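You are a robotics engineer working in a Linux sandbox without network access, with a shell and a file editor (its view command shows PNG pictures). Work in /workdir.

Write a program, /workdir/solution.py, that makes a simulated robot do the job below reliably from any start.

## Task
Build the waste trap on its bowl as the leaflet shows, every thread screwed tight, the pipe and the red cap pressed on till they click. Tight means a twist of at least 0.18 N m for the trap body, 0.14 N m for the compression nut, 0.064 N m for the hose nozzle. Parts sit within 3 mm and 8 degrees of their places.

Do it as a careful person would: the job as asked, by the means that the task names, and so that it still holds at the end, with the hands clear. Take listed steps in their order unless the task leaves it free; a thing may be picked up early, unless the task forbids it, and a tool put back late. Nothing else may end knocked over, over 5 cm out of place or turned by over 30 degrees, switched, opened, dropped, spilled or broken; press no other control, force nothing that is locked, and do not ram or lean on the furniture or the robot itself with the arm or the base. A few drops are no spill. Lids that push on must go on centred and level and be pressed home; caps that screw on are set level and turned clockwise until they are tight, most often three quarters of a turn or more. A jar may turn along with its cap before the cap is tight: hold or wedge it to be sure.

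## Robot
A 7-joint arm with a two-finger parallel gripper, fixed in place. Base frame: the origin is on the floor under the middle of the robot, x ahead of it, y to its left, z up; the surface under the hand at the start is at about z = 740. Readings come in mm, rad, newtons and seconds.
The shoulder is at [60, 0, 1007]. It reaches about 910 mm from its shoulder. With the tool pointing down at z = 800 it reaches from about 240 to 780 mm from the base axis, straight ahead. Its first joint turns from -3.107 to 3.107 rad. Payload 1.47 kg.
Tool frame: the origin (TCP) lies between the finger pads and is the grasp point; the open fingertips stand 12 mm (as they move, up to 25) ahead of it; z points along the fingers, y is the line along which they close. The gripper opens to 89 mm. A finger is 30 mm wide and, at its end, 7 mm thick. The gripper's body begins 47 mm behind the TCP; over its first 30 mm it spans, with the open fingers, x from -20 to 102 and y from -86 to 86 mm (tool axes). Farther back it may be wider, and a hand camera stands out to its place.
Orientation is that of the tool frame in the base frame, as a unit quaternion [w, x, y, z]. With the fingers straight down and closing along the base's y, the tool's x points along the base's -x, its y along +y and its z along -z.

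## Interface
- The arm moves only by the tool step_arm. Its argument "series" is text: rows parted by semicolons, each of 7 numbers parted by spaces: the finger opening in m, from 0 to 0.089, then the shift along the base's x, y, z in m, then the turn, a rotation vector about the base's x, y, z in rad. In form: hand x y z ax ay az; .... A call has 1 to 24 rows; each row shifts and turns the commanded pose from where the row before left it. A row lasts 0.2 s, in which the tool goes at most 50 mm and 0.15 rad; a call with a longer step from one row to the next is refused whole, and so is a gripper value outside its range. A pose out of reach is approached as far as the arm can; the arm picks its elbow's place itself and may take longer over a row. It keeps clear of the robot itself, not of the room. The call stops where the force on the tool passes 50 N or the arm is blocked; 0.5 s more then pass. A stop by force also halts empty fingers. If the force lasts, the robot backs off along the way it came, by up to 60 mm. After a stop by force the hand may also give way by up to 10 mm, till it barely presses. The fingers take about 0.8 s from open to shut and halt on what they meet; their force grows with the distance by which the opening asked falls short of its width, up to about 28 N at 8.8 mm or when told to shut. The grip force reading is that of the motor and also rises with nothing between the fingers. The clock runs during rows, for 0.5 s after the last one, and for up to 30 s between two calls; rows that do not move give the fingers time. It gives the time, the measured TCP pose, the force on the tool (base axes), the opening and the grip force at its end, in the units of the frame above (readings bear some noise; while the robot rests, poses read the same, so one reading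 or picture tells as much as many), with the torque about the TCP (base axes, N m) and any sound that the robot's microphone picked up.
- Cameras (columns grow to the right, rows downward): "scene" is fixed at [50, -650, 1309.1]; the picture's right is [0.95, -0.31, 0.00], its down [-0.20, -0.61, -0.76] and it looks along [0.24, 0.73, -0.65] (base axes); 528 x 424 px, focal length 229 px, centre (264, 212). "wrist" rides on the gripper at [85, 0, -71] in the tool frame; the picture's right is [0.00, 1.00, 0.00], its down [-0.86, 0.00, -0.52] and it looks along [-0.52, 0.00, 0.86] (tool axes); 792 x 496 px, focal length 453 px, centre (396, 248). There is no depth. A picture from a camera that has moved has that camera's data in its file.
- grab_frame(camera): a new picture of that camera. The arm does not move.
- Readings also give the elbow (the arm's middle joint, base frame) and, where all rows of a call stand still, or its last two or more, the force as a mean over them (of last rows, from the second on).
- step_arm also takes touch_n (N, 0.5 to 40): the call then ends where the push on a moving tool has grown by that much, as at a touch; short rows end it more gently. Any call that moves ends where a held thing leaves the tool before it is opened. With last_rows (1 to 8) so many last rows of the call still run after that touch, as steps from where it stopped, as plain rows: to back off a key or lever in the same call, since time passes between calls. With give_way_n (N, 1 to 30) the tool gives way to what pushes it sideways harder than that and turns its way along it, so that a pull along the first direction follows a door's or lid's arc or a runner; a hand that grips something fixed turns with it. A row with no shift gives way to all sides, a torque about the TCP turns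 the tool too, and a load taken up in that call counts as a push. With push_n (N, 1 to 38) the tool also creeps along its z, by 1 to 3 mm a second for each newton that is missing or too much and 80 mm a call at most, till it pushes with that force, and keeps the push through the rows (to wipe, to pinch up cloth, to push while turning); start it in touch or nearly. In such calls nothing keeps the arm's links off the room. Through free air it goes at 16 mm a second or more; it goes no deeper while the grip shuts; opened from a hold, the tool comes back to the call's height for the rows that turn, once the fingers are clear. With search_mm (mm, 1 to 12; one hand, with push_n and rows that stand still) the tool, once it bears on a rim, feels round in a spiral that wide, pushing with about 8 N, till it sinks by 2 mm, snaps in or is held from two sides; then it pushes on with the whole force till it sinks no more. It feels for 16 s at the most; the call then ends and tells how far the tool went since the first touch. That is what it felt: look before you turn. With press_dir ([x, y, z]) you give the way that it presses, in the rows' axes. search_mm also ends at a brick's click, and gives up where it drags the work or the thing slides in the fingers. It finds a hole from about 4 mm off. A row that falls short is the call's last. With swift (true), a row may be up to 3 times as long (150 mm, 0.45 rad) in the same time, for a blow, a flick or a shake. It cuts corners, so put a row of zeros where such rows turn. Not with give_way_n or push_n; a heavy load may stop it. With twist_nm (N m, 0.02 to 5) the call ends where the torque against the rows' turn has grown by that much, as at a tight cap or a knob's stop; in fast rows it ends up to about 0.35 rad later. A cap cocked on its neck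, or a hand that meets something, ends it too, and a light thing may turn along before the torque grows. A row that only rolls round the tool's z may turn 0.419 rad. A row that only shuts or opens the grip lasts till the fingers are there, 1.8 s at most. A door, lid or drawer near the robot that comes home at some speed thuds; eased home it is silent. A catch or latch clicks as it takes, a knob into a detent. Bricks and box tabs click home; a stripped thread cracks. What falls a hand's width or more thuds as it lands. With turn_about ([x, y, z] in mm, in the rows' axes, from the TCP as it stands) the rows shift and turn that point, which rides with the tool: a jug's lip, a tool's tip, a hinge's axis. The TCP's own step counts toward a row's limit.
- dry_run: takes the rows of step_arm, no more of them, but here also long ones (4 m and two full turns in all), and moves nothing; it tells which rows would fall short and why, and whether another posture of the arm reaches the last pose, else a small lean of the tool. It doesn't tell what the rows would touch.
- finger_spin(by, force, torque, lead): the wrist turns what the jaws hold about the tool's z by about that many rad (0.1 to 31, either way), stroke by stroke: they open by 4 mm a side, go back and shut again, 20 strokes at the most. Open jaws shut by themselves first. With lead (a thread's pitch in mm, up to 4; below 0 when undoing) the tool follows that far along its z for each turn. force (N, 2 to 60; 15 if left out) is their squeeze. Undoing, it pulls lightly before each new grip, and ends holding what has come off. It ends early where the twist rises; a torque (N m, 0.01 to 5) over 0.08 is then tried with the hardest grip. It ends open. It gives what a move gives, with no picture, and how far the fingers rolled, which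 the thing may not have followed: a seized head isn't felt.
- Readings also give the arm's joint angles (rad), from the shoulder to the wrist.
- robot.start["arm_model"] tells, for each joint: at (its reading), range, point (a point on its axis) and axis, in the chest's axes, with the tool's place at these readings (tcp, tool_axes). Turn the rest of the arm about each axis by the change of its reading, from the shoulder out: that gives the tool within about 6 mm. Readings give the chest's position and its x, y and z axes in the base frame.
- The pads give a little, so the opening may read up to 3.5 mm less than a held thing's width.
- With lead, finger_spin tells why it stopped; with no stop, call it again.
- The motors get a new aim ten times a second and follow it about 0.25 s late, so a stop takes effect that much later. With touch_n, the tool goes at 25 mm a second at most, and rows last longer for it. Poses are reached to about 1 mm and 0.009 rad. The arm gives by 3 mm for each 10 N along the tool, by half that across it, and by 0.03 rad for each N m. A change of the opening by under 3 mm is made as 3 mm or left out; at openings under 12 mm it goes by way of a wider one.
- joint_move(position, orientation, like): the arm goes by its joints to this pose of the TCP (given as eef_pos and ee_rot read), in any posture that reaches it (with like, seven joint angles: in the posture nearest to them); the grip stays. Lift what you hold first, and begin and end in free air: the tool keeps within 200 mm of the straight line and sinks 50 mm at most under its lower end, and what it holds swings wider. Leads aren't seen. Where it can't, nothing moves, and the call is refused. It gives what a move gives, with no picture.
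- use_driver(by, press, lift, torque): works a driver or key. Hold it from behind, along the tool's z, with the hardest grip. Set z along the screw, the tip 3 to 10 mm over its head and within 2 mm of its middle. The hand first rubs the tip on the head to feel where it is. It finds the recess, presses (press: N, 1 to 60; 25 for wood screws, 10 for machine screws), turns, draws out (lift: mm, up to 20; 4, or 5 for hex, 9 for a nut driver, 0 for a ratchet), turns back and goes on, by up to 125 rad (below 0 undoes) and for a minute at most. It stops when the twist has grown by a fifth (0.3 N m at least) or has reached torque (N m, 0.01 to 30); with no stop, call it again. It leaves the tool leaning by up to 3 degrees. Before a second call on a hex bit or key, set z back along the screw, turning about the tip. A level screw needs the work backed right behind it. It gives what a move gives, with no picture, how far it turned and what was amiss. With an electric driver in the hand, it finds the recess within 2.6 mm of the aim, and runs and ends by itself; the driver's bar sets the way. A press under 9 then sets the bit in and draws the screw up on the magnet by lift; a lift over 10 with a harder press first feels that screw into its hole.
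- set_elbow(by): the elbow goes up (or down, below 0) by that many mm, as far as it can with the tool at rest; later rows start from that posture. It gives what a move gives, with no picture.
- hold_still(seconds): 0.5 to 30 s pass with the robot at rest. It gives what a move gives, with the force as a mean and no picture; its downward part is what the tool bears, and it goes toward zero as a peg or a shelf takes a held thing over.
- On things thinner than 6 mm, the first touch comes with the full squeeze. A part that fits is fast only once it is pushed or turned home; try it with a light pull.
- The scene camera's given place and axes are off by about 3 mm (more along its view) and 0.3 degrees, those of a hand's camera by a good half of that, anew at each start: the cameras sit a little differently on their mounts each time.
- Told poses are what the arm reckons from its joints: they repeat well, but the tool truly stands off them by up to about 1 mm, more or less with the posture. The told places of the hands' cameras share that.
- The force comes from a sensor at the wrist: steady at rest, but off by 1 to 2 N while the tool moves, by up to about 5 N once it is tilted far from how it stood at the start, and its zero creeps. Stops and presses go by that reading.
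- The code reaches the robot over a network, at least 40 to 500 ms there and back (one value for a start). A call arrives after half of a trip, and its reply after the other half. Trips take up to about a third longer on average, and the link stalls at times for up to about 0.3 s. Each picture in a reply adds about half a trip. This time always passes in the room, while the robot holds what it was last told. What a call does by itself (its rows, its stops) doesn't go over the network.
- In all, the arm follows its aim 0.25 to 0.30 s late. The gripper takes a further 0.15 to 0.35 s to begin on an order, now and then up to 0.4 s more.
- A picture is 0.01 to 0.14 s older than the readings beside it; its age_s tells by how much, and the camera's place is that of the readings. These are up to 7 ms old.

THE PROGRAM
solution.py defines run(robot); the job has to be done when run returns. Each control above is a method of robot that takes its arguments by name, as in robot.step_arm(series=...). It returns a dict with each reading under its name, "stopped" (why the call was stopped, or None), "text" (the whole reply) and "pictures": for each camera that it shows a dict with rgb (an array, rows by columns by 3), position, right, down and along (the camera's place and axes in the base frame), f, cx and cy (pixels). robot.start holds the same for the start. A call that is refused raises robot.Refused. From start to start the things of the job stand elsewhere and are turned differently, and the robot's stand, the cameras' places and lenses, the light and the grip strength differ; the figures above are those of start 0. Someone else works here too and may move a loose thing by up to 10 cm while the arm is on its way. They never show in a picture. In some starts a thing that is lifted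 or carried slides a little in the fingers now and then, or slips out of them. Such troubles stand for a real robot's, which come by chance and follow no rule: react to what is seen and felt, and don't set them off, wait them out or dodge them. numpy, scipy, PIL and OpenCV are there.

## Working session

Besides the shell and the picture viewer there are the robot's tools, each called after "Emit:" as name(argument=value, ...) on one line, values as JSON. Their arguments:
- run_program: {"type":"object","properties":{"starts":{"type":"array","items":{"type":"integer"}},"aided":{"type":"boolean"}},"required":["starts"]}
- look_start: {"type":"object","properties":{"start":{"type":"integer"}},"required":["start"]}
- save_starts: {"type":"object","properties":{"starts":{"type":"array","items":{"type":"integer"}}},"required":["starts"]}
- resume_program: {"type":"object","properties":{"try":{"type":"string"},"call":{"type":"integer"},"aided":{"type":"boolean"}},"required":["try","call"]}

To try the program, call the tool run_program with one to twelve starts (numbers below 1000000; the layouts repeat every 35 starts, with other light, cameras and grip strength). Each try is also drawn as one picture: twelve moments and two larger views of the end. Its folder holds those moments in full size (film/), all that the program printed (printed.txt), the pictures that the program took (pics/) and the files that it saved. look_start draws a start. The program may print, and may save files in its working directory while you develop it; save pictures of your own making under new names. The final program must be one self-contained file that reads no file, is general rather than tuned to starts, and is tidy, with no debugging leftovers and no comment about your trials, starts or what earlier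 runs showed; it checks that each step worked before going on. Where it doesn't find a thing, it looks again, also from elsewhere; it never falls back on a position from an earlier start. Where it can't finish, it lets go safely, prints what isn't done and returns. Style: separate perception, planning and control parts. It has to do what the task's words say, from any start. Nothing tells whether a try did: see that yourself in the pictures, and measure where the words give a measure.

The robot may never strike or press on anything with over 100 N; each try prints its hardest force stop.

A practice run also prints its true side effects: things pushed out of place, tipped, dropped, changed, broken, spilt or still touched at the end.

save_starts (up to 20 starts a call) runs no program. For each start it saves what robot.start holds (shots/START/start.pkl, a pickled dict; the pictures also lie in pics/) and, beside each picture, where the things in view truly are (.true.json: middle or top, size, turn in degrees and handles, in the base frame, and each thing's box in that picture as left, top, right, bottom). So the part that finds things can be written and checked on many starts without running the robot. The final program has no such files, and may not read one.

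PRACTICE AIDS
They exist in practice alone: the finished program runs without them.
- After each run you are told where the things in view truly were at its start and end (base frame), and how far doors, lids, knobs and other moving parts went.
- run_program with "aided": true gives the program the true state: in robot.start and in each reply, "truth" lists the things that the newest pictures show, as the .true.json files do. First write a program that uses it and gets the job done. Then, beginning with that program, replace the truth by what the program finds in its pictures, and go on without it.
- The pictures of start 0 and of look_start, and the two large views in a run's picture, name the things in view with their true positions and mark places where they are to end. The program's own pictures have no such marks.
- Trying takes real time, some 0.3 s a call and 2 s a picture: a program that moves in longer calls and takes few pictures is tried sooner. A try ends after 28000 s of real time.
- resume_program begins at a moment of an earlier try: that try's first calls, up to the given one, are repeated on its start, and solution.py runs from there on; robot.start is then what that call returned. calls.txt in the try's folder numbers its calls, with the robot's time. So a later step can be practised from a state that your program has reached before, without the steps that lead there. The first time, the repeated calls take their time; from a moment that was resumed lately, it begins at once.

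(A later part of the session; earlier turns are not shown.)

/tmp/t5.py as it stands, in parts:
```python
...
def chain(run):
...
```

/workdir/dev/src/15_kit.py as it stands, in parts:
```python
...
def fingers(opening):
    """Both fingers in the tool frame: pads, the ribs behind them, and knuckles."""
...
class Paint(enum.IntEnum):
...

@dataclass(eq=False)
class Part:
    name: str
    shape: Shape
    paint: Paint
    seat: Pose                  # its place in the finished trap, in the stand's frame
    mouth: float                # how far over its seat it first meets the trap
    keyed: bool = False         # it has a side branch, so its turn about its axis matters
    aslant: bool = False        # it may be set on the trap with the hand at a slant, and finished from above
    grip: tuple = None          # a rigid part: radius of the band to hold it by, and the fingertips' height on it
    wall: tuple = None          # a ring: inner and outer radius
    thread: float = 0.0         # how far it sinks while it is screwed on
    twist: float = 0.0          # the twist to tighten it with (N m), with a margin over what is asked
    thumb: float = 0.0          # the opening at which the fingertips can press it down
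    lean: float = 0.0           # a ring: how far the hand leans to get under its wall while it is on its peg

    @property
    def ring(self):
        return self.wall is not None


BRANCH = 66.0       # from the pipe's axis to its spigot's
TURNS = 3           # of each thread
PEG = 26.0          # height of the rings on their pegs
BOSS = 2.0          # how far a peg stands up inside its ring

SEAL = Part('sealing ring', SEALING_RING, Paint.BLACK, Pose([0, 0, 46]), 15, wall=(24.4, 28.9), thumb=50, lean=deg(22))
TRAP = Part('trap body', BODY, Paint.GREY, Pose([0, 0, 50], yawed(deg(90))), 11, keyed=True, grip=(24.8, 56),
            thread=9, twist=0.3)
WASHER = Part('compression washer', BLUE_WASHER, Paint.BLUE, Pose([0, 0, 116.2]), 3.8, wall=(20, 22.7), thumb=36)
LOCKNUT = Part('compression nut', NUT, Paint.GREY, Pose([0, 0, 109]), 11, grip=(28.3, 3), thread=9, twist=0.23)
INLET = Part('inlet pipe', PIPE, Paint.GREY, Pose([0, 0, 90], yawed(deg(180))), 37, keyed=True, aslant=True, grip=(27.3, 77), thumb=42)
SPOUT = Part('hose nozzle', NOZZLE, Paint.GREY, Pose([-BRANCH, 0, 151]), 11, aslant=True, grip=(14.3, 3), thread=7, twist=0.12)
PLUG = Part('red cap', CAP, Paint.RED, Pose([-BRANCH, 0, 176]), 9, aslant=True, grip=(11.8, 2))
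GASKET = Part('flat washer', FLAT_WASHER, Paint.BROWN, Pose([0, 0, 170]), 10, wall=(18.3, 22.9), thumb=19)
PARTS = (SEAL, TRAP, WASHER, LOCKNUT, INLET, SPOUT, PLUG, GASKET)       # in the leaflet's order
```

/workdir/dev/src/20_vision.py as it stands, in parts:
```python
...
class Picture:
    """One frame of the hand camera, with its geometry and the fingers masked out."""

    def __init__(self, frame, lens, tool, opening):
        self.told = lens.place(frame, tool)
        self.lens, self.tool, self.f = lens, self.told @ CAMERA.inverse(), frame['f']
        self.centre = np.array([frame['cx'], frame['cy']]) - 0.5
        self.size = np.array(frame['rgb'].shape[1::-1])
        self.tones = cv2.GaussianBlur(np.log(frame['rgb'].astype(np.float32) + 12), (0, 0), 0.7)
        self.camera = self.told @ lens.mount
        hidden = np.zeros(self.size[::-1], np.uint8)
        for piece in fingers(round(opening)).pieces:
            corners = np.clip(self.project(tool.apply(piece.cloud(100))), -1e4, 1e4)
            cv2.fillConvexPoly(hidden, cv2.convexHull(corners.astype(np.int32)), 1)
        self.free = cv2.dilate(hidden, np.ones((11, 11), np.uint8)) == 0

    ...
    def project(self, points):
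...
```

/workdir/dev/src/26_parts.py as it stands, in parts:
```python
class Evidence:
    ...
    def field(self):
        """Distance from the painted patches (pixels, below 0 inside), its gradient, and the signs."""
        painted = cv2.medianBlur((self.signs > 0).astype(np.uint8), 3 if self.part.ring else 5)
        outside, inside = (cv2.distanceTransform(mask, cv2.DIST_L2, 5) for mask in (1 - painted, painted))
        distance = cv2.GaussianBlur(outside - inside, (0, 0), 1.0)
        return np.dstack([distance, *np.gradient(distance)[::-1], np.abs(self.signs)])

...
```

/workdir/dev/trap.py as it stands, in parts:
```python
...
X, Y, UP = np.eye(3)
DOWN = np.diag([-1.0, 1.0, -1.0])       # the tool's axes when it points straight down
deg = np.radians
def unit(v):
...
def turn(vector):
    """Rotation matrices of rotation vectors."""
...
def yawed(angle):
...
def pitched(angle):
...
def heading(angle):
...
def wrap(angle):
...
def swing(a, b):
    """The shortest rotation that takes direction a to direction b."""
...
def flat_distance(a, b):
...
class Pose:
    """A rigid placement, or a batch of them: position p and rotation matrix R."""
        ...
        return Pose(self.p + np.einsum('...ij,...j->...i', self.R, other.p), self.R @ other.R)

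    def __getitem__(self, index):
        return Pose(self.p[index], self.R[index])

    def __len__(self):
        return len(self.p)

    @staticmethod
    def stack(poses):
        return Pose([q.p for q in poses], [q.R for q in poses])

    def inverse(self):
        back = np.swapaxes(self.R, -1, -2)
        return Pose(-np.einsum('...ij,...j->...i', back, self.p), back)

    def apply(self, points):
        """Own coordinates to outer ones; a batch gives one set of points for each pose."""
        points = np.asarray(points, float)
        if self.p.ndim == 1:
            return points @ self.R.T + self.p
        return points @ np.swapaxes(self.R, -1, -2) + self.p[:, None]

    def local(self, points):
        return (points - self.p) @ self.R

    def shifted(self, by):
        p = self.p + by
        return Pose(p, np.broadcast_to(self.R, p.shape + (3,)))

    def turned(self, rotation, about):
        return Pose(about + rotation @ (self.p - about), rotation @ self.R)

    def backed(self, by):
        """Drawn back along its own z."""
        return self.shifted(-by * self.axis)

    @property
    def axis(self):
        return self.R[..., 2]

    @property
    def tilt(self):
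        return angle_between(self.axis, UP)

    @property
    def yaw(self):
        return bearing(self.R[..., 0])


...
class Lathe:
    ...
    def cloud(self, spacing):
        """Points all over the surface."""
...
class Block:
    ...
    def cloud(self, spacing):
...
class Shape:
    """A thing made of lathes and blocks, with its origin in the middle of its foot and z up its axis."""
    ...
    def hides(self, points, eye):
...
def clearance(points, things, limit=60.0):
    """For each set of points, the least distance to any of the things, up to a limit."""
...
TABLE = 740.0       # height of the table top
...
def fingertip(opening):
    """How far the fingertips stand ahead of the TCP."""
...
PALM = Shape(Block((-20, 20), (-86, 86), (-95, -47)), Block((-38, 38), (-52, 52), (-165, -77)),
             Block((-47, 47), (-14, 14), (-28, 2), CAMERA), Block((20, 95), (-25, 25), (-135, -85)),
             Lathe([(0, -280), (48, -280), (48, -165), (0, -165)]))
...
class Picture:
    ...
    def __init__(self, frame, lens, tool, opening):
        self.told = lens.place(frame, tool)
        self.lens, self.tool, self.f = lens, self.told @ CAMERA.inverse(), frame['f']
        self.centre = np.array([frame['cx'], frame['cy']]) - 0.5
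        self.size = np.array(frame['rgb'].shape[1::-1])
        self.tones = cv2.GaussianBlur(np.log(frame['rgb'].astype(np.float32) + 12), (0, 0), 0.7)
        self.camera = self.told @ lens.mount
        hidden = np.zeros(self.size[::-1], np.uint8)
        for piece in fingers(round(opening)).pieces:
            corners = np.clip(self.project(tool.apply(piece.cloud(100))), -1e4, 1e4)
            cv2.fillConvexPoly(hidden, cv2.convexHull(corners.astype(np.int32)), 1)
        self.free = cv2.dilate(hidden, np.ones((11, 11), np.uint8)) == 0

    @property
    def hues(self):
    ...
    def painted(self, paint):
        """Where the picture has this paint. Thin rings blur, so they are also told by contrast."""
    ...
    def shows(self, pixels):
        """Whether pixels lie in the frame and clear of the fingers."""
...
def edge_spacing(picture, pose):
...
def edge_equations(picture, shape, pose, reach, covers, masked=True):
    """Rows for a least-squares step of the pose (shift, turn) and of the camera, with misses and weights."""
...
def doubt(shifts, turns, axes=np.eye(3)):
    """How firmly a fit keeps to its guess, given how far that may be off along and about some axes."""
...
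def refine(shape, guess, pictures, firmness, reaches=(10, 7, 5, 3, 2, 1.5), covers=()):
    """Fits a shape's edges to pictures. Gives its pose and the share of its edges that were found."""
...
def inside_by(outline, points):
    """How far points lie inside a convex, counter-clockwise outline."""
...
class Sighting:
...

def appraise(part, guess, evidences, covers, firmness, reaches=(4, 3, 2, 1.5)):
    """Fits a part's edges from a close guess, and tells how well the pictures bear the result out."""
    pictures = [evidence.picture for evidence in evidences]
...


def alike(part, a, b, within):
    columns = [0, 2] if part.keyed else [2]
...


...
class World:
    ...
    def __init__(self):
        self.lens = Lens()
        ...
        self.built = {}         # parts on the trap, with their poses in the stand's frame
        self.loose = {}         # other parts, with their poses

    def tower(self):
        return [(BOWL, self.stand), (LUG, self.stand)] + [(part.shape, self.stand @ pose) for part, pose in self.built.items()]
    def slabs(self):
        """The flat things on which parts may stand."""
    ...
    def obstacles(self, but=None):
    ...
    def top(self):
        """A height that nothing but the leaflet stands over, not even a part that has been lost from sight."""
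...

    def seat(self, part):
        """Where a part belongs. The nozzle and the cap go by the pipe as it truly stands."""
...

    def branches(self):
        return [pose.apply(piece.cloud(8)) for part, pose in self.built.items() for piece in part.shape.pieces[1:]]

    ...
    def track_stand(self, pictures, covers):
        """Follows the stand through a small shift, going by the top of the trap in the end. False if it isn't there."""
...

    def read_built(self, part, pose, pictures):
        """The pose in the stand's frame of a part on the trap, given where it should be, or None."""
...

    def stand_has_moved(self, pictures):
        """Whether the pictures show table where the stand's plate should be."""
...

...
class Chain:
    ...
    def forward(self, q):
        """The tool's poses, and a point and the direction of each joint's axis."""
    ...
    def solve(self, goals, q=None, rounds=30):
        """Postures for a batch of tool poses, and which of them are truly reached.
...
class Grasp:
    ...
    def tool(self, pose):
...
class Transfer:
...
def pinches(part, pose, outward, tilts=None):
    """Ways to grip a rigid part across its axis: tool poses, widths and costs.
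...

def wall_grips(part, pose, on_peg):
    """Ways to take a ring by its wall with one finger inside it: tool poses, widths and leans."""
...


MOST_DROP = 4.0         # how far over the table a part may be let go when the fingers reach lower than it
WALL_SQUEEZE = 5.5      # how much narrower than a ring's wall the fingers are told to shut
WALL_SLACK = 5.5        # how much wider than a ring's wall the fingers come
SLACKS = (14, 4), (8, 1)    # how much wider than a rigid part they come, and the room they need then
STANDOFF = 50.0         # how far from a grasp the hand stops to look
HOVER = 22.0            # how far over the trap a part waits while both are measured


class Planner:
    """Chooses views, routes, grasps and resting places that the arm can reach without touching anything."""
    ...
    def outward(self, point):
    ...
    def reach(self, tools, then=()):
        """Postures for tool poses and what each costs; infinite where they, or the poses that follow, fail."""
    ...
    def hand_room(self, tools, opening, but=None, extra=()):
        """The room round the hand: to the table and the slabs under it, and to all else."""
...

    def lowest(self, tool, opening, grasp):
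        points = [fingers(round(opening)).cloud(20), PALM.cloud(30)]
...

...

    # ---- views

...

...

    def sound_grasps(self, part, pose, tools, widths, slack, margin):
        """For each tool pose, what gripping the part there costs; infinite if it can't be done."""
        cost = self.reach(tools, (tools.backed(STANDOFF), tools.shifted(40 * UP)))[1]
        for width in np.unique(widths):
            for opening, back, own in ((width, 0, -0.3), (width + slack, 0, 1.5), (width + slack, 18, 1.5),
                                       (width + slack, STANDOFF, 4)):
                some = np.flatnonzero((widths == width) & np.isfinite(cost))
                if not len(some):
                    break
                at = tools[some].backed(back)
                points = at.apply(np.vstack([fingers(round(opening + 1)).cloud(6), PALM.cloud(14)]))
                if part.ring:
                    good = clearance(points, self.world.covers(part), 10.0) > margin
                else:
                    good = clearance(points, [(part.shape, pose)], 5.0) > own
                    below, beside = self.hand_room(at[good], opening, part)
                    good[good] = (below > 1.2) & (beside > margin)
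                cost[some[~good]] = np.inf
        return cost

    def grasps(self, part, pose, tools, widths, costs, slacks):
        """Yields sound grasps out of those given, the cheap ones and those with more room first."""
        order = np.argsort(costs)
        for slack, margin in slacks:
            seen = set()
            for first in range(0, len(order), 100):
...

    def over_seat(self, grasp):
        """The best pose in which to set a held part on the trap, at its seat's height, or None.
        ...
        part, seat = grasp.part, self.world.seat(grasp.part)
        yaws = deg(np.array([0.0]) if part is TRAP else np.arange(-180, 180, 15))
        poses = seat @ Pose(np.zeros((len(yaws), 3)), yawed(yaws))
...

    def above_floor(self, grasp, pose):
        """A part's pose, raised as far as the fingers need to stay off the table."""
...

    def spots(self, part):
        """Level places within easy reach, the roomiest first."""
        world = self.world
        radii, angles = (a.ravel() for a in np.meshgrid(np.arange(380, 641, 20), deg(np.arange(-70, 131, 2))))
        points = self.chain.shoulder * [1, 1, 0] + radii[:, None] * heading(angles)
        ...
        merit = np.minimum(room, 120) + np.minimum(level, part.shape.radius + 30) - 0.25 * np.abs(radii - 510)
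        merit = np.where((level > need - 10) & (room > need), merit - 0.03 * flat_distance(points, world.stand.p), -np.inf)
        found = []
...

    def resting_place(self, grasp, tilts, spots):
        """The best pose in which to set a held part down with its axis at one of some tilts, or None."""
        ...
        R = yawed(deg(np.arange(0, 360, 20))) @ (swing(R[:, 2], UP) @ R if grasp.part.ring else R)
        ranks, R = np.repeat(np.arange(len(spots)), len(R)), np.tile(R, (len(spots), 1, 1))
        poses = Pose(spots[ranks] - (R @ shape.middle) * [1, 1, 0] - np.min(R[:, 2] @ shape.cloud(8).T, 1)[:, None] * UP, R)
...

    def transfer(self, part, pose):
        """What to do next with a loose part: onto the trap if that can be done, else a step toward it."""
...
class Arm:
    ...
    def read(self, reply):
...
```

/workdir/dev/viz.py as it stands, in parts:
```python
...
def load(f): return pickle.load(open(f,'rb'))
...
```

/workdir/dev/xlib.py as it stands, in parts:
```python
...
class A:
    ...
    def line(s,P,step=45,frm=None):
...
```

```bash
cd /workdir && cp -r dev/src dev/src_v1 && python3 - <<'EOF'
import re
def sub(f,a,b,n=1):
    s=open(f).read(); assert s.count(a)>=1,(f,a); open(f,'w').write(s.replace(a,b) if n==0 else s.replace(a,b,n))
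K='dev/src/15_kit.py'
s=open(K).read(); i=s.index('@dataclass(eq=False)')
s=s[:i]+'''@dataclass(eq=False)
class Part:
    name: str
    shape: Shape
    paint: Paint
    seat: Pose                  # its place in the finished trap, in the stand's frame
    mouth: float                # how far over its seat it first meets the trap
    ring: bool = False          # it is thin and flat, and waits on a peg
    keyed: bool = False         # it has a side branch, so its turn about its axis matters
    aslant: bool = False        # it may be set on the trap with the hand at a slant, and finished from above
    clicks: bool = False        # it is a push fit
    grip: tuple = None          # a rigid part: radius of the band to hold it by, and the fingertips' height on it
    wall: tuple = None          # a soft ring, held by its wall: inner and outer radius
    lean: float = 0.0           # how far the hand leans to get under that wall while the ring is on its peg
    thread: float = 0.0         # how far it sinks while it is screwed on
    twist: float = 0.0          # the twist to tighten it with (N m), with a margin over what is asked
    thumb: float = 0.0          # the opening at which the fingertips can press it down


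BRANCH = 66.0       # from the pipe's axis to its spigot's
TURNS = 3           # of each thread
PEG = 26.0          # height of the rings on their pegs
BOSS = 2.0          # how far a peg stands up inside its ring

SEAL = Part('sealing ring', SEALING_RING, Paint.BLACK, Pose([0, 0, 46]), 15,
            ring=True, wall=(24.4, 28.9), lean=deg(22), thumb=50)
TRAP = Part('trap body', BODY, Paint.GREY, Pose([0, 0, 50], yawed(deg(90))), 11,
            keyed=True, grip=(24.8, 56), thread=9, twist=0.3)
WASHER = Part('compression washer', BLUE_WASHER, Paint.BLUE, Pose([0, 0, 116.2]), 3.8,
              ring=True, wall=(20, 22.7), thumb=40)
LOCKNUT = Part('compression nut', NUT, Paint.GREY, Pose([0, 0, 109]), 11,
               grip=(28.3, 3), thread=9, twist=0.23)
INLET = Part('inlet pipe', PIPE, Paint.GREY, Pose([0, 0, 90], yawed(deg(180))), 37,
             keyed=True, aslant=True, clicks=True, grip=(27.3, 77), thumb=42)
SPOUT = Part('hose nozzle', NOZZLE, Paint.GREY, Pose([-BRANCH, 0, 151]), 11,
             aslant=True, grip=(14.3, 3), thread=7, twist=0.12)
PLUG = Part('red cap', CAP, Paint.RED, Pose([-BRANCH, 0, 175]), 10,
            aslant=True, clicks=True, grip=(11.8, 2))
GASKET = Part('flat washer', FLAT_WASHER, Paint.BROWN, Pose([0, 0, 170]), 10,
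              ring=True, grip=(22.9, 1.2), thumb=19)
PARTS = (SEAL, TRAP, WASHER, LOCKNUT, INLET, SPOUT, PLUG, GASKET)       # in the leaflet's order
'''
open(K,'w').write(s)
V='dev/src/20_vision.py'
sub(V,'''    """One frame of the hand camera, with its geometry and the fingers masked out."""

    def __init__(self, frame, lens, tool, opening):''','''    """One frame of the hand camera, with its geometry. The fingers are masked out, and so is a load (a shape in the tool frame)."""

    def __init__(self, frame, lens, tool, opening, load=None):''')
sub(V,"for piece in fingers(round(opening)).pieces:\n            corners = np.clip(self.project(tool.apply(piece.cloud(100)))","for piece in fingers(round(opening)).pieces + (load.pieces if load else ()):\n            corners = np.clip(self.project(tool.apply(piece.cloud(8)))")
P='dev/src/26_parts.py'
sub(P,"outside, inside = (cv2.distanceTransform(mask, cv2.DIST_L2, 5) for mask in (1 - painted, painted))","outside, inside = (np.minimum(cv2.distanceTransform(mask, cv2.DIST_L2, 5), 1e3) for mask in (1 - painted, painted))")
EOF
grep -n "inspect(\|read_built" runs/028_start12/log.txt runs/028_start14/log.txt runs/028_start8/log.txt | grep read_built | cut -c1-190; grep -c . runs/030_start*/log.txt; grep -n "left the\|slid" runs/030_start*/log.txt | grep -v "^.*== *[a-z_]* SETB" | cut -c1-200 | head -20
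```

```text
runs/028_start12/log.txt:102:==     read_built(sealing ring <[-0.  0. 46.] t0.0 y-0.0> [pic18 pic19]) -> <[ 0.4 -0.3 46.4] t1.9 y-0.0> true@0:[253.0, 420.0, 788.0] t0 y-99.0 z[786.0, 790.0]
runs/028_start12/log.txt:183:==     read_built(trap body <[ 0. -0. 50.] t0.0 y90.0> [pic25 pic26]) -> <[-0.2 -0.1 50.4] t0.1 y89.4> true@0:[251.0, 407.0, 825.0] t0 y169.0 z[790.0, 860.0]
runs/028_start12/log.txt:251:==     read_built(compression washer <[  0.    0.  116.2] t0.0 y-0.0> [pic33 pic34]) -> <[  0.2   0.1 116.7] t1.4 y-0.0> true@0:[253.0, 420.0, 860.0] t0 y-89.0 z
runs/028_start12/log.txt:353:==     read_built(compression nut <[  0.   0. 109.] t0.0 y-0.0> [pic40 pic41]) -> <[ -0.1  -0.4 109. ] t1.3 y0.0> true@0:[254.0, 420.0, 858.0] t0 y69.0 z[849.0, 
runs/028_start12/log.txt:450:==     read_built(inlet pipe <[ 0.  0. 90.] t0.0 y180.0> [pic49 pic50]) -> <[-0.4 -0.2 90.2] t0.2 y178.7> true@0:[278.0, 415.0, 875.0] t0 y169.0 z[830.0, 920.0]
runs/028_start12/log.txt:543:==     read_built(hose nozzle <[-66.    1.4 151. ] t0.0 y-1.3> [pic56 pic57]) -> <[-66.3   1.4 150.9] t0.8 y-1.3> true@0:[318.0, 407.0, 908.0] t0 y55.0 z[891.0, 
runs/028_start12/log.txt:625:==     read_built(red cap <[-66.    1.4 176. ] t0.0 y-1.3> [pic64 pic65]) -> <[-66.4   1.7 175.2] t1.5 y-1.3> true@0:[318.0, 407.0, 921.0] t0 y-87.0 z[915.0, 928
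runs/028_start14/log.txt:108:==     read_built(sealing ring <[ 0. -0. 46.] t0.0 y-0.0> [pic18 pic19]) -> <[-0.4 -0.7 46. ] t1.2 y-0.0> true@0:[299.0, 326.0, 788.0] t0 y-77.0 z[786.0, 790.0]
runs/028_start14/log.txt:190:==     read_built(trap body <[ 0.  0. 50.] t0.0 y90.0> [pic25 pic26]) -> <[ 0.   0.1 50.4] t0.1 y88.7> true@0:[311.0, 335.0, 825.0] t0 y-50.0 z[790.0, 860.0]
runs/028_start14/log.txt:260:==     read_built(compression washer <[ -0.    0.  116.2] t0.0 y-0.0> [pic33 pic34]) -> <[ -0.2  -0.3 117.4] t1.2 y-0.0> true@0:[300.0, 327.0, 860.0] t0 y-91.0 z
runs/028_start14/log.txt:359:==     read_built(compression nut <[  0.   0. 109.] t0.0 y-0.0> [pic40 pic41]) -> <[ -0.1  -0.1 109.3] t1.3 y-0.0> true@0:[301.0, 327.0, 858.0] t0 y121.0 z[849.0
runs/028_start14/log.txt:441:==     read_built(inlet pipe <[ 0.  0. 90.] t0.0 y180.0> [pic48 pic49]) -> <[-0.6 -0.4 90.4] t0.3 y-179.9> true@0:[285.0, 346.0, 875.0] t0 y-50.0 z[830.0, 920.0]
runs/028_start14/log.txt:529:==     read_built(hose nozzle <[-66.   -0.1 151. ] t0.0 y0.1> [pic55 pic56]) -> <[-66.    0.5 151. ] t0.3 y0.0> true@0:[258.0, 377.0, 908.0] t0 y40.0 z[891.0, 92
runs/028_start14/log.txt:609:==     read_built(red cap <[-66.   -0.1 176. ] t0.0 y0.1> [pic63 pic64]) -> <[-66.2   0.2 175.4] t0.4 y0.0> true@0:[258.0, 377.0, 921.0] t0 y-107.0 z[915.0, 928.
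runs/030_start1/log.txt:634
runs/030_start16/log.txt:425
runs/030_start18/log.txt:632
runs/030_start19/log.txt:594
runs/030_start2/log.txt:501
runs/030_start23/log.txt:621
runs/030_start27/log.txt:690
runs/030_start28/log.txt:577
runs/030_start29/log.txt:624
runs/030_start3/log.txt:611
runs/030_start5/log.txt:609
runs/030_start6/log.txt:500
runs/030_start1/log.txt:104:#92 joint  p=[680.7  -0.6 941.2] tl=54.7 j7=-2.30 F=[-0.9 -1.9  2.2] T=[0.08, 0.14, 0.19] w=36.0/0 ff=1.8 ['heard: thud', 'stopped: the held thing left the tool; the comman
runs/030_start1/log.txt:107:== RESULT inlet pipe FAIL the inlet pipe left the fingers
runs/030_start16/log.txt:64:#58 joint  p=[ 466.3  509.1 1016.2] tl=0.4 j7=-0.09 F=[-2.7  2.9  1.1] T=[-0.29, -0.25, -0.02] w=19.7/0 ff=2.2 ['heard: thud, thud', 'stopped: the held thing left the tool;
runs/030_start16/log.txt:67:== RESULT inlet pipe FAIL the inlet pipe left the fingers
runs/030_start16/log.txt:263:== RESULT flat washer 12 FAIL the flat washer left the fingers
runs/030_start19/log.txt:404:#327 step_8  p=[566.4 331.8 804.7] tl=22.0 j7=-0.56 F=[-1.1 -0.4 -0.2] T=[0.06, -0.13, -0.05] w=4.0/4 ff=0.5 ['stopped in row 5: the held thing left the tool; the commande
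runs/030_start19/log.txt:407:== RESULT sealing ring 22 FAIL the sealing ring left the fingers
runs/030_start19/log.txt:475:== RESULT sealing ring 12 FAIL the sealing ring left the fingers
runs/030_start23/log.txt:446:== RESULT sealing ring 30 FAIL the sealing ring left the fingers
runs/030_start27/log.txt:414:== RESULT flat washer 20 FAIL the flat washer left the fingers
runs/030_start28/log.txt:459:== RESULT sealing ring 30 FAIL the sealing ring left the fingers
runs/030_start29/log.txt:524:#426 step_4  p=[444.9 379.1 772.5] tl=2.4 j7=0.10 F=[-0.2  0.2 -0.1] T=[0.0, -0.03, 0.02] w=4.1/4 ff=0.0 ['stopped in row 4: the held thing left the tool; the commanded po
runs/030_start3/log.txt:181:#149 joint  p=[300.2 655.5 976.9] tl=10.6 j7=-0.55 F=[-0.2 -0.3  0. ] T=[0.02, -0.01, -0.01] w=38.9/0 ff=1.3 ['stopped: the held thing left the tool; the commanded pose is 
runs/030_start3/log.txt:183:== RESULT trap body FAIL the trap body left the fingers
runs/030_start3/log.txt:351:== RESULT flat washer 20 FAIL the flat washer left the fingers
runs/030_start3/log.txt:552:#436 joint  p=[534.6 364.8 948.7] tl=1.5 j7=-0.11 F=[ 5.8 -5.2  1.5] T=[0.48, 0.56, -0.04] w=2.2/4 ff=0.0 ['heard: thud', 'stops so far: 1, the hardest at 50 N', 'stopped: 
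runs/030_start3/log.txt:555:== RESULT compression washer 0 FAIL the compression washer left the fingers
runs/030_start6/log.txt:315:#255 step_5  p=[593.4 185.7 830.1] tl=0.2 j7=-0.03 F=[ 0.3  0.  -0.2] T=[-0.01, 0.03, 0.01] w=6.1/7 ff=0.0 ['stops so far: 1, the hardest at 50 N', 'stopped in row 4: the h
runs/030_start6/log.txt:316:== RESULT flat washer None FAIL the flat washer left the fingers
runs/030_start6/log.txt:340:#274 step_8  p=[271.1 543.9 805.1] tl=12.1 j7=-0.03 F=[ 0.   0.2 -0.1] T=[-0.03, 0.01, 0.01] w=3.7/4 ff=0.0 ['stops so far: 1, the hardest at 50 N', 'stopped in row 4: the 
```

```bash
cd /workdir && python3 - <<'EOF'
def sub(f,a,b):
    s=open(f).read(); assert s.count(a)==1,(f,s.count(a),a); open(f,'w').write(s.replace(a,b))
def between(f,a,b,new):
    s=open(f).read(); i=s.index(a); j=s.index(b,i) if b else len(s); open(f,'w').write(s[:i]+new+s[j:])
F='dev/src/40_plan.py'
between(F,'def wall_grips','MOST_DROP =','''def end_pinches(part, pose):
    """Ways to grip a lying part by its two ends."""
    width, along = part.shape.height, unit(pose.axis * [1, 1, 0])
    frame = np.column_stack([np.cross(along, UP), along, UP])
    slants, flips, depths = (a.ravel() for a in np.meshgrid(deg(np.arange(-60, 61, 10)), (0, np.pi), (-4, 4)))
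    turns = frame @ pitched(slants) @ DOWN @ yawed(flips)
    tools = Pose(pose.p + pose.axis * width / 2 - turns[:, :, 2] * (fingertip(width) - depths)[:, None], turns)
    return tools, np.full(len(tools), width), slants ** 2 - 0.03 * depths


def all_round(pose, tools):
    """Tool poses given in a ring's frame, repeated at every turn about its axis."""
    return Pose.stack([pose @ Pose(R=yawed(yaw)) @ tool for tool in tools for yaw in deg(np.arange(0, 360, 15))])


def ring_grips(part, pose):
    """Ways to take a ring: a rigid one across its rim, a soft one by its wall with one finger inside it."""
    if part.grip:
        width = 2 * part.grip[0]
        tools = all_round(pose, [Pose((part.grip[1] + fingertip(width)) * UP, DOWN)])
    else:
        inner, outer = part.wall
        chord = np.sqrt(inner ** 2 - 15 ** 2)       # where the inner pad's corners meet the wall
        width, R = outer - chord, turn(-part.lean * on_peg(pose) * X) @ DOWN
        tip = np.array([0, chord + 0.4, BOSS * on_peg(pose) + 0.6]) - R @ [0, 0.85 - width / 2, fingertip(width)]
        tools = all_round(pose, [Pose(tip, R), Pose(tip, R @ yawed(np.pi))])
    return tools, np.full(len(tools), width), np.zeros(len(tools))


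def on_peg(pose):
    return abs(pose.p[2] - TABLE - PEG) < 2.5 and pose.tilt < deg(8)


def resting_turn(grasp, tilts):
    """The rotation of a held part, but for its yaw, that has its axis at one of some tilts and the hand most upright."""
    hold = grasp.hold
    R = pitched(min(wrap(np.array(tilts) + np.arctan2(hold.axis[0], -hold.axis[2])), key=abs)) @ DOWN @ hold.R
    return swing(R[:, 2], UP) @ R if grasp.part.ring else R


class Relief:
    """The heights of things on a grid over the table, each widened by two cells."""

    CELL, COUNT = 9.0, 280

    def __init__(self, things):
        heights = np.full((self.COUNT, self.COUNT), TABLE)
        for shape, pose in things:
            points = pose.apply(shape.cloud(6))
            np.maximum.at(heights, self.cells(points), points[:, 2])
        self.heights = ndimage.maximum_filter(heights, 5)

    def cells(self, points):
        return tuple(np.moveaxis(np.clip(points[..., :2] / self.CELL + self.COUNT / 2, 0, self.COUNT - 1).astype(int), -1, 0))

    def under(self, points):
        return self.heights[self.cells(points)]


''')
sub(F,'''HOVER = 22.0            # how far over the trap a part waits while both are measured
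''','''HOVER = 22.0            # how far over the trap a part waits while both are measured
HEADROOM = 20.0         # how far over other things a part is carried
LEAD_IN = deg(3)        # how far short of its mark the trap body is set; tightening the nut takes it the rest of the way
''')
between(F,'    def lowest(self','    # ---- views','''    @staticmethod
    def bulk(opening, grasp):
        """Points all over the hand and what it holds, in the tool frame."""
        load = [grasp.hold.apply(grasp.part.shape.cloud(8))] if grasp else []
        return np.vstack([fingers(round(opening)).cloud(10), PALM.cloud(20), *load])

    def raised(self, q, height, opening, grasp, back=0.0):
        """A posture over the given one with everything above a height, drawn in as far as reach demands."""
        tool = self.chain.forward(q)[0][0].backed(back)
        rise = max(height - tool.apply(self.bulk(opening, grasp))[:, 2].min(), 0)
        if rise + back < 3:
            return q
        options = tool.shifted(rise * UP - np.outer([0, 30, -40, 60, -80, 100, 150], self.outward(tool.p)))
        postures, reached = self.chain.solve(options, q)
        return postures[reached.argmax()] if reached.any() else None

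    def legs(self, start, goal):
        """Postures that split a joint move till the tool neither sags nor strays far from the straight line."""
        points = self.chain.forward(np.linspace(start, goal, 9))[0].p
        sag = points[[0, -1], 2].min() - points[:, 2].min()
        if sag < 25 and np.linalg.norm(points - np.linspace(points[0], points[-1], 9), axis=1).max() < 120:
            return [goal]
        return self.legs(start, (start + goal) / 2) + self.legs((start + goal) / 2, goal)

    def route(self, start, goal, opening, grasp):
        """Postures that lead from one posture to another over everything on the table, or None."""
        def routes():
            if flat_distance(*self.chain.forward([start, goal])[0].p) < 45:
                yield [goal]
            for extra, back in itertools.product((0, 60, 120, 200, 280), (0, 80)):
                vias = [self.raised(q, self.world.top() + 30 + extra, opening, grasp, back) for q in (start, goal)]
                if all(via is not None for via in vias):
                    yield [via for via, q in zip(vias, (start, goal)) if via is not q] + [goal]

        for route in routes():
            ends = list(zip([start] + route, route))
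            path, joints, _ = self.chain.forward(np.concatenate([np.linspace(a, b, 4 + int(np.abs(b - a).max() / 0.06)) for a, b in ends]))
            room = np.minimum(*self.hand_room(path, opening))
            if grasp:
                load = (path @ grasp.hold).apply(grasp.part.shape.cloud(8))
                room = np.minimum(room, clearance(load, self.world.obstacles() + self.world.slabs()))
            arm_room = self.arm_room(joints)
            if room.min() > min(6, room[0] - 2, room[-1] - 2) and arm_room.min() > min(-10, arm_room[0] - 5):
                return [posture for a, b in ends for posture in self.legs(a, b)]
        return None

    def low_way(self, start, start_q, goal, goal_q, grasp):
        """Tool poses that carry a part low over everything, well inside the table's edges and past the pipe's bore, or None."""
        world, part = self.world, grasp.part
        count = 3 + int(max(flat_distance(start.p, goal.p) / 20, np.abs(goal_q - start_q).max() / 0.08))
        seeds, steps = np.linspace(start_q, goal_q, count), np.arange(count)
        turns = np.concatenate([[start.R], self.chain.forward(seeds[1:-1])[0].R, [goal.R]])
        middle, shares = grasp.hold.apply(part.shape.middle), steps[:, None] / (count - 1)
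        a, b = start.apply(middle), goal.apply(middle)
        relief, bulk = Relief(world.obstacles(part) + world.slabs()), self.bulk(grasp.width, grasp)
        best, least = None, np.inf
        for bow in (0, 0.6, -0.6, 1.4, -1.4):
            track = a + shares * (b - a) + bow * shares * (1 - shares) * np.cross(UP, b - a)
            points = Pose(track - turns @ middle, turns).apply(bulk)
            needs = track[:, 2] + np.max(relief.under(points) + HEADROOM - points[..., 2], 1)
            needs[[0, -1]] = np.maximum(needs[[0, -1]], (a[2], b[2]))
            track[:, 2] = np.max(needs - 35 * np.maximum(np.abs(steps[:, None] - steps) - 1, 0), 1)
            tools = Pose(track - turns @ middle, turns)
            risks = (track[:, 2] - TABLE + 20) * (1 + 4 * np.exp(-np.maximum(inside_by(world.outline, track), -100) / 80))
            risks += 3000 * (part in (SPOUT, PLUG)) * (flat_distance(track, world.stand.p) < 45)
            risk = risks[1:] @ np.linalg.norm(np.diff(track, axis=0), axis=1)
            if risk < least:
                q, reached = self.chain.solve(tools, seeds, rounds=15)
                if reached[1:].all() and self.arm_room(self.chain.forward(q[1:])[1]).min() > -10:
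                    best, least = [*tools, goal], risk
        return best

''')
between(F,'    def sound_grasps','    def grasps(','''    def sound_grasps(self, part, pose, tools, widths, slack, margin):
        """For each tool pose, what gripping the part there costs; infinite if it can't be done."""
        cost = self.reach(tools.backed(STANDOFF), (tools, tools.shifted(40 * UP)))[1]
        for width in np.unique(widths):
            for opening, back, own in ((width, 0, -0.3), (width + slack, 0, 1.5), (width + slack, 18, 1.5),
                                       (width + slack, STANDOFF, 4)):
                some = np.flatnonzero((widths == width) & np.isfinite(cost))
                if not len(some):
                    break
                at = tools[some].backed(back)
                points = at.apply(np.vstack([fingers(round(opening + 1)).cloud(6), PALM.cloud(14)]))
                if part.ring and on_peg(pose):
                    good = clearance(points, self.world.covers(part), 10.0) > margin
                elif part.ring:
                    below, beside = self.hand_room(at, opening, part)
                    good = (below > -1) & (beside > 0)
                    cost[some] += 0.05 * (np.maximum(8 - beside, 0) + np.maximum(4 - below, 0))
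                else:
                    good = clearance(points, [(part.shape, pose)], 5.0) > own
                    below, beside = self.hand_room(at[good], opening, part)
                    good[good] = (below > 1.2) & (beside > margin)
                cost[some[~good]] = np.inf
        return cost

''')
sub(F,'''    def grasps(self, part, pose, tools, widths, costs, slacks):
        """Yields sound grasps out of those given, the cheap ones and those with more room first."""
        order = np.argsort(costs)
        for slack, margin in slacks:''','''    def grasps(self, part, pose, tools, widths, costs):
        """Yields sound grasps out of those given, the cheap ones and those with more room first."""
        order = np.argsort(costs)
        for slack, margin in [(WALL_SLACK, 1.5)] if part.wall else SLACKS:''')
between(F,'        yaws = deg(np.array([0.0]) if part is TRAP','    def above_floor','''        yaws = np.array([LEAD_IN]) if part is TRAP else deg(np.arange(-180, 180, 15))
        poses = seat @ Pose(np.zeros((len(yaws), 3)), yawed(yaws))
        tools = grasp.tool(poses)
        cost = self.reach(tools.shifted((part.mouth + HOVER) * UP), [tools])[1]
        room = self.hand_room(tools.shifted((part.mouth + 7 if part.ring else 3 * part.clicks) * UP), grasp.opening, part)[1]
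        cost += np.where(room > (-10 if part.wall else 0.5), 0.03 * np.maximum(10 - room, 0), np.inf)
        cost += (0.2 * (yaws != 0) + 0.05 * np.abs(yaws)) * part.keyed
        return poses[cost.argmin()] if np.isfinite(cost.min()) else None

    def from_above(self, part, opening, pose, height, roll=0.0):
        """The best tool pose straight over a part on the trap, with the fingertips at a height over its foot, or None.

        It leaves room to turn the part clockwise by a roll.
        """
        tools = Pose(np.tile(pose.p + (height + fingertip(opening)) * UP, (24, 1)), yawed(deg(np.arange(0, 360, 15))) @ DOWN)
        own = [(Shape(*part.shape.pieces[1:]), pose)] if part.keyed else []
        room = np.minimum(self.hand_room(tools, opening, part, own)[1], 12)
        q, cost = self.reach(tools.backed(STANDOFF), [tools])
        cost += 0.05 * (room.max() - room) + np.where(np.abs(q[:, 6] + roll) < 2.75, 0, np.inf)
        for share in (1 / 3, 2 / 3, 1):
            cost += 0.1 * (12 - clearance(Pose(tools.p, yawed(-share * roll) @ tools.R).apply(PALM.cloud(14)), self.world.leaflet, 12.0))
        return tools[cost.argmin()] if np.isfinite(cost.min()) else None

''')
between(F,'    def spots(self','        radii, angles','''    def spots(self, part, origin):
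        """Level places within easy reach; first those that are roomy, far from the table's edges and near an origin."""
        world = self.world
''')
sub(F,'''        merit = np.where((level > need - 10) & (room > need), merit - 0.03 * flat_distance(points, world.stand.p), -np.inf)''',
'''        merit += 0.3 * np.minimum(inside_by(world.outline, points), 180)
        merit -= 0.06 * (flat_distance(points, world.stand.p) + flat_distance(points, origin))
        merit = np.where((level > need - 10) & (room > need), merit, -np.inf)''')
between(F,'    def resting_place','        ranks, R =','''    def resting_place(self, grasp, R, spots):
        """The best pose in which to set a held part down, at some yaw of a rotation, or None."""
        world, shape = self.world, grasp.part.shape
        R = yawed(deg(np.arange(0, 360, 20))) @ R
''')
sub(F,"cost = self.reach(tools, (tools.backed(STANDOFF), tools.shifted(40 * UP)))[1]\n        cost += 0.03 * ranks","cost = self.reach(tools.shifted(30 * UP), (tools, tools.backed(STANDOFF)))[1]\n        cost += 0.03 * ranks")
between(F,'    def transfer(self',None,'''    def approachable(self, grasp, pose, start):
        """Whether a route leads from a posture to the standoff of a grasp."""
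        q = self.chain.solve(Pose.stack([grasp.tool(pose).backed(STANDOFF)]))[0][0]
        return self.route(start, q, 89, None) is not None or self.route(start, q, grasp.opening, None) is not None

    def transfer(self, part, pose, start):
        """What to do next with a loose part: onto the trap if that can be done, else a step toward it. None if neither."""
        ways = ring_grips(part, pose) if part.ring else pinches(part, pose, self.outward(pose.p))
        for grasp in itertools.islice(self.grasps(part, pose, *ways), 40):
            if self.over_seat(grasp) is not None and self.approachable(grasp, pose, start):
                return Transfer(grasp)
        spots = self.spots(part, pose.p)
        for grasp, R in self.restagings(part, pose):
            rest = self.resting_place(grasp, R, spots)
            if rest is not None and self.approachable(grasp, pose, start):
                return Transfer(grasp, rest)
        return None

    def restagings(self, part, pose):
        """Yields grasps and the rotations to set a part down in: upright if possible, else lying, else as it is."""
        if part.ring:
            return
        for tilts, allowed in (([0], part is not INLET), ([np.pi / 2, -np.pi / 2], True), ([np.pi], pose.axis[2] < -0.9)):
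            grasps = self.grasps(part, pose, *pinches(part, pose, self.outward(pose.p), tilts)) if allowed else ()
            yield from ((grasp, resting_turn(grasp, tilts)) for grasp in itertools.islice(grasps, 30))
        if abs(pose.axis[2]) < 0.3 and part.shape.height < 75:
            yield from ((grasp, pose.R) for grasp in self.grasps(part, pose, *end_pinches(part, pose)))
''')

# ---- world
F='dev/src/28_world.py'
sub(F,'''        self.loose = {}         # other parts, with their poses
''','''        self.loose = {}         # other parts, with their poses
        self.left = {}          # parts that have left the hand and not been seen since, with their poses at that time
''')
between(F,'    def seat(self','    def branches','''    def home(self, part):
        """Where a part belongs, in the stand's frame. What goes on the pipe goes by the pipe as it truly stands."""
        if INLET in self.built and part is not INLET:
            return self.built[INLET] @ INLET.seat.inverse() @ part.seat
        return part.seat

    def seat(self, part):
        return self.stand @ self.home(part)

    def entered(self, part, pose):
        """Whether a part sits far enough on the trap to be screwed or pressed home from there."""
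        seat = self.seat(part)
        highest = 0.6 * part.mouth if part.clicks else part.mouth + 2
        return flat_distance(pose.p, seat.p) < 3.5 and pose.p[2] - seat.p[2] < highest and pose.tilt < deg(25 if part.ring else 9)

''')
between(F,'    def read_built','    def stand_has_moved','''    def read_on_trap(self, part, yaw, pictures):
        """The best sighting of a part on top of the trap, be it home or not, or None. A keyed one is likely at a yaw."""
        seat, tower = Pose(self.seat(part).p, yawed(yaw)), self.tower()
        shifts = [part.mouth * share * UP for share in np.linspace(0, 1, int(part.mouth / 8) + 2)]
        shifts += [(part.mouth + 2) * UP + 6 * out for out in heading(deg([0, 90, 180, 270]))]
        found = [sight_mounted(part, seat.shifted(shift), pictures, tower) for shift in shifts]
        found[0].merit += 0.03
        best = max(found, key=lambda sighting: sighting.merit)
        if part.keyed:
            found = [sight_mounted(part, best.pose @ Pose(R=yawed(a)), pictures, tower) for a in deg(np.arange(0, 360, 20))]
            best = max(found, key=lambda sighting: sighting.merit)
        return best if best.good else None

    def read_yaws(self, pictures):
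        """Mends the yaws of the keyed parts on the trap."""
        for part, pose in self.built.items():
            if part.keyed:
                covers = [thing for thing in self.tower() if thing[0] is not part.shape]
                fit = refine(part.shape, self.stand @ pose, pictures, doubt((0.3,) * 3, (1e-4, 1e-4, 0.05)), (8, 6, 4, 3, 2), covers)[0]
                self.built[part] = Pose(pose.p, yawed(fit.yaw - self.stand.yaw))

''')
F='dev/src/26_parts.py'
between(F,'def appraise','def alike','''def edge_support(shape, pose, pictures, covers):
    """How many of a shape's edges the pictures bear out, less those they don't, in lengths of its girth."""
    weights = np.concatenate([edge_equations(picture, shape, pose, 1.5, covers)[2] for picture in pictures])
    return np.sum(weights - 0.3) / sum(2 * np.pi * shape.radius / edge_spacing(picture, pose) for picture in pictures)


def appraise(part, guess, evidences, covers, firmness, reaches=(4, 3, 2, 1.5)):
    """Fits a part's edges from a close guess, and tells how well the pictures bear the result out."""
    pictures = [evidence.picture for evidence in evidences]
    pose, sharpness = refine(part.shape, guess, pictures, firmness, reaches, covers)
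    agreement, judged = np.array([evidence.agreement(pose) for evidence in evidences]).T
    outline = np.sum(agreement * judged) / max(judged.sum(), 0.45 * len(evidences))
    return Sighting(pose, outline, sharpness, outline + 0.4 * edge_support(part.shape, pose, pictures, covers))


def paint_share(part, pose, pictures, covers):
    """The share of a part's surface in view that has its paint."""
    shape, votes = part.shape, []
    for picture in pictures:
        eye = pose.local(picture.camera.p)
        points = shape.cloud(max(2, round(shape.radius / 12)))
        points = points + 0.3 * unit(eye - points)
        points = pose.apply(points[~shape.hides(points, eye)])
        for other, at in covers:
            points = points[~other.hides(at.local(points), at.local(picture.camera.p))]
        pixels = picture.project(points)
        u, v = np.round(pixels[picture.shows(pixels)]).astype(int).T
        votes.extend(picture.painted(part.paint)[v, u])
    return np.sum(votes) / (len(votes) + 10)


def sight_mounted(part, guess, pictures, tower):
    """Fits a part that is on the trap, where its outline doesn't stand out from a plain ground."""
    pose, sharpness = refine(part.shape, guess, pictures, doubt((2, 2, 2), (0.1, 0.1, 0.15)), (9, 6, 4, 3, 2, 1.5), tower)
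    share = paint_share(part, pose, pictures, tower)
    return Sighting(pose, share, sharpness, share + 0.4 * edge_support(part.shape, pose, pictures, tower))


''')
F='dev/src/20_vision.py'
sub(F,'''        self.free = cv2.dilate(hidden, np.ones((11, 11), np.uint8)) == 0
''','''        self.free = cv2.dilate(hidden, np.ones((11, 11), np.uint8)) == 0
        self.painted = functools.lru_cache(maxsize=None)(self.painted)
''')
EOF
python3 dev/build.py && cat > /tmp/t6.py <<'EOF'
import sys; sys.path.insert(0,'/workdir/dev')
import pk,trap,time
from trap import *
np.set_printoptions(precision=1,suppress=True,linewidth=200)
for run,ks in (('028_12',(18,25,33,40,49,56,64)),('028_14',(18,25,33,40,48,55,63))):
  for i,k in enumerate(ks):
    p,w=pk.picture(run,k+1); P=[pk.picture(run,k,w)[0],p]
    w.track_stand(P,[(PARTS[i].shape,w.seat(PARTS[i]))]); o=''
    for j in (i,i+1):
        part=PARTS[j]; t=time.process_time()
        g=Sighting.good; Sighting.good=True
        s=w.read_on_trap(part,w.seat(part).yaw,P); Sighting.good=g
        d=w.seat(part).inverse()@s.pose
        o+=f"{'+' if j==i else ' |-'}{part.name[-6:]} {d.p} t{np.degrees(d.tilt):.0f} y{np.degrees(d.yaw):.0f} o{s.outline:.2f} s{s.sharpness:.2f} m{s.merit:.2f} {time.process_time()-t:.1f}s"
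        w.built[part]=w.home(part)
    print(o)
EOF
python3 /tmp/t6.py
```

```text
+g ring [ 0.4 -0.3  0.4] t2 y-0 o0.74 s0.43 m0.93 0.3s |-p body [ 0.6 -1.9 -1.8] t1 y1 o0.46 s0.09 m0.19 2.5s
+p body [-0.1  0.2  0.5] t0 y-1 o0.98 s0.51 m1.31 2.4s |-washer [ 0.  -0.2 -0.3] t3 y-0 o0.00 s0.35 m0.12 0.4s
+washer [0.2 0.1 0.5] t2 y-0 o0.90 s0.47 m1.24 0.3s |-on nut [ 1.4 -0.9 -0.6] t3 y0 o0.47 s0.25 m0.43 0.5s
+on nut [-0.1 -0.4  0. ] t1 y0 o0.96 s0.37 m1.13 0.5s |-t pipe [ 0.9 -7.3 39.3] t1 y-159 o0.68 s0.07 m0.48 3.0s
+t pipe [0.4 0.2 0.3] t0 y-1 o0.98 s0.44 m1.10 2.8s |-nozzle [-1.2 -0.2  1.2] t2 y0 o0.50 s0.13 m0.31 0.5s
+nozzle [-0.3 -0.  -0.1] t1 y-0 o0.97 s0.45 m1.21 0.5s |-ed cap [0.7 0.  1.2] t4 y0 o0.00 s0.16 m-0.05 0.3s
+ed cap [-0.5  0.3  0.1] t2 y0 o0.71 s0.68 m0.98 0.3s |-washer [ 0.3 -0.2  5.3] t4 y0 o0.00 s0.33 m0.03 0.4s
+g ring [-0.5 -0.8  0. ] t1 y-0 o0.82 s0.60 m1.18 0.3s |-p body [-0.9  1.   0.1] t1 y-158 o0.44 s0.15 m0.23 2.6s
+p body [ 0.1 -0.1  0.5] t0 y-1 o0.98 s0.55 m1.37 2.4s |-washer [-0.1 -0.   0.2] t2 y-0 o0.02 s0.33 m0.10 0.4s
+washer [-0.2 -0.3  1.2] t1 y-0 o0.93 s0.63 m1.58 0.3s |-on nut [ 0.  -0.6 -1. ] t1 y-0 o0.42 s0.30 m0.47 0.5s
+on nut [-0.2 -0.1  0.3] t1 y-0 o0.91 s0.45 m1.21 0.5s |-t pipe [ 3.6  3.9 39. ] t0 y59 o0.53 s0.11 m0.36 3.0s
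+t pipe [0.5 0.4 0.5] t0 y0 o0.96 s0.53 m1.15 3.0s |-nozzle [ 0.1 -3.4  1.1] t7 y0 o0.52 s0.13 m0.34 0.5s
+nozzle [-0.   0.6  0. ] t0 y-0 o0.98 s0.62 m1.45 0.5s |-ed cap [-0.7 -0.2  1.3] t3 y-0 o0.00 s0.21 m-0.02 0.3s
+ed cap [-0.1  0.2  0.3] t0 y-0 o0.82 s0.85 m1.19 0.3s |-washer [ 1.1 -0.4  9.1] t4 y-0 o0.00 s0.33 m0.06 0.5s
```

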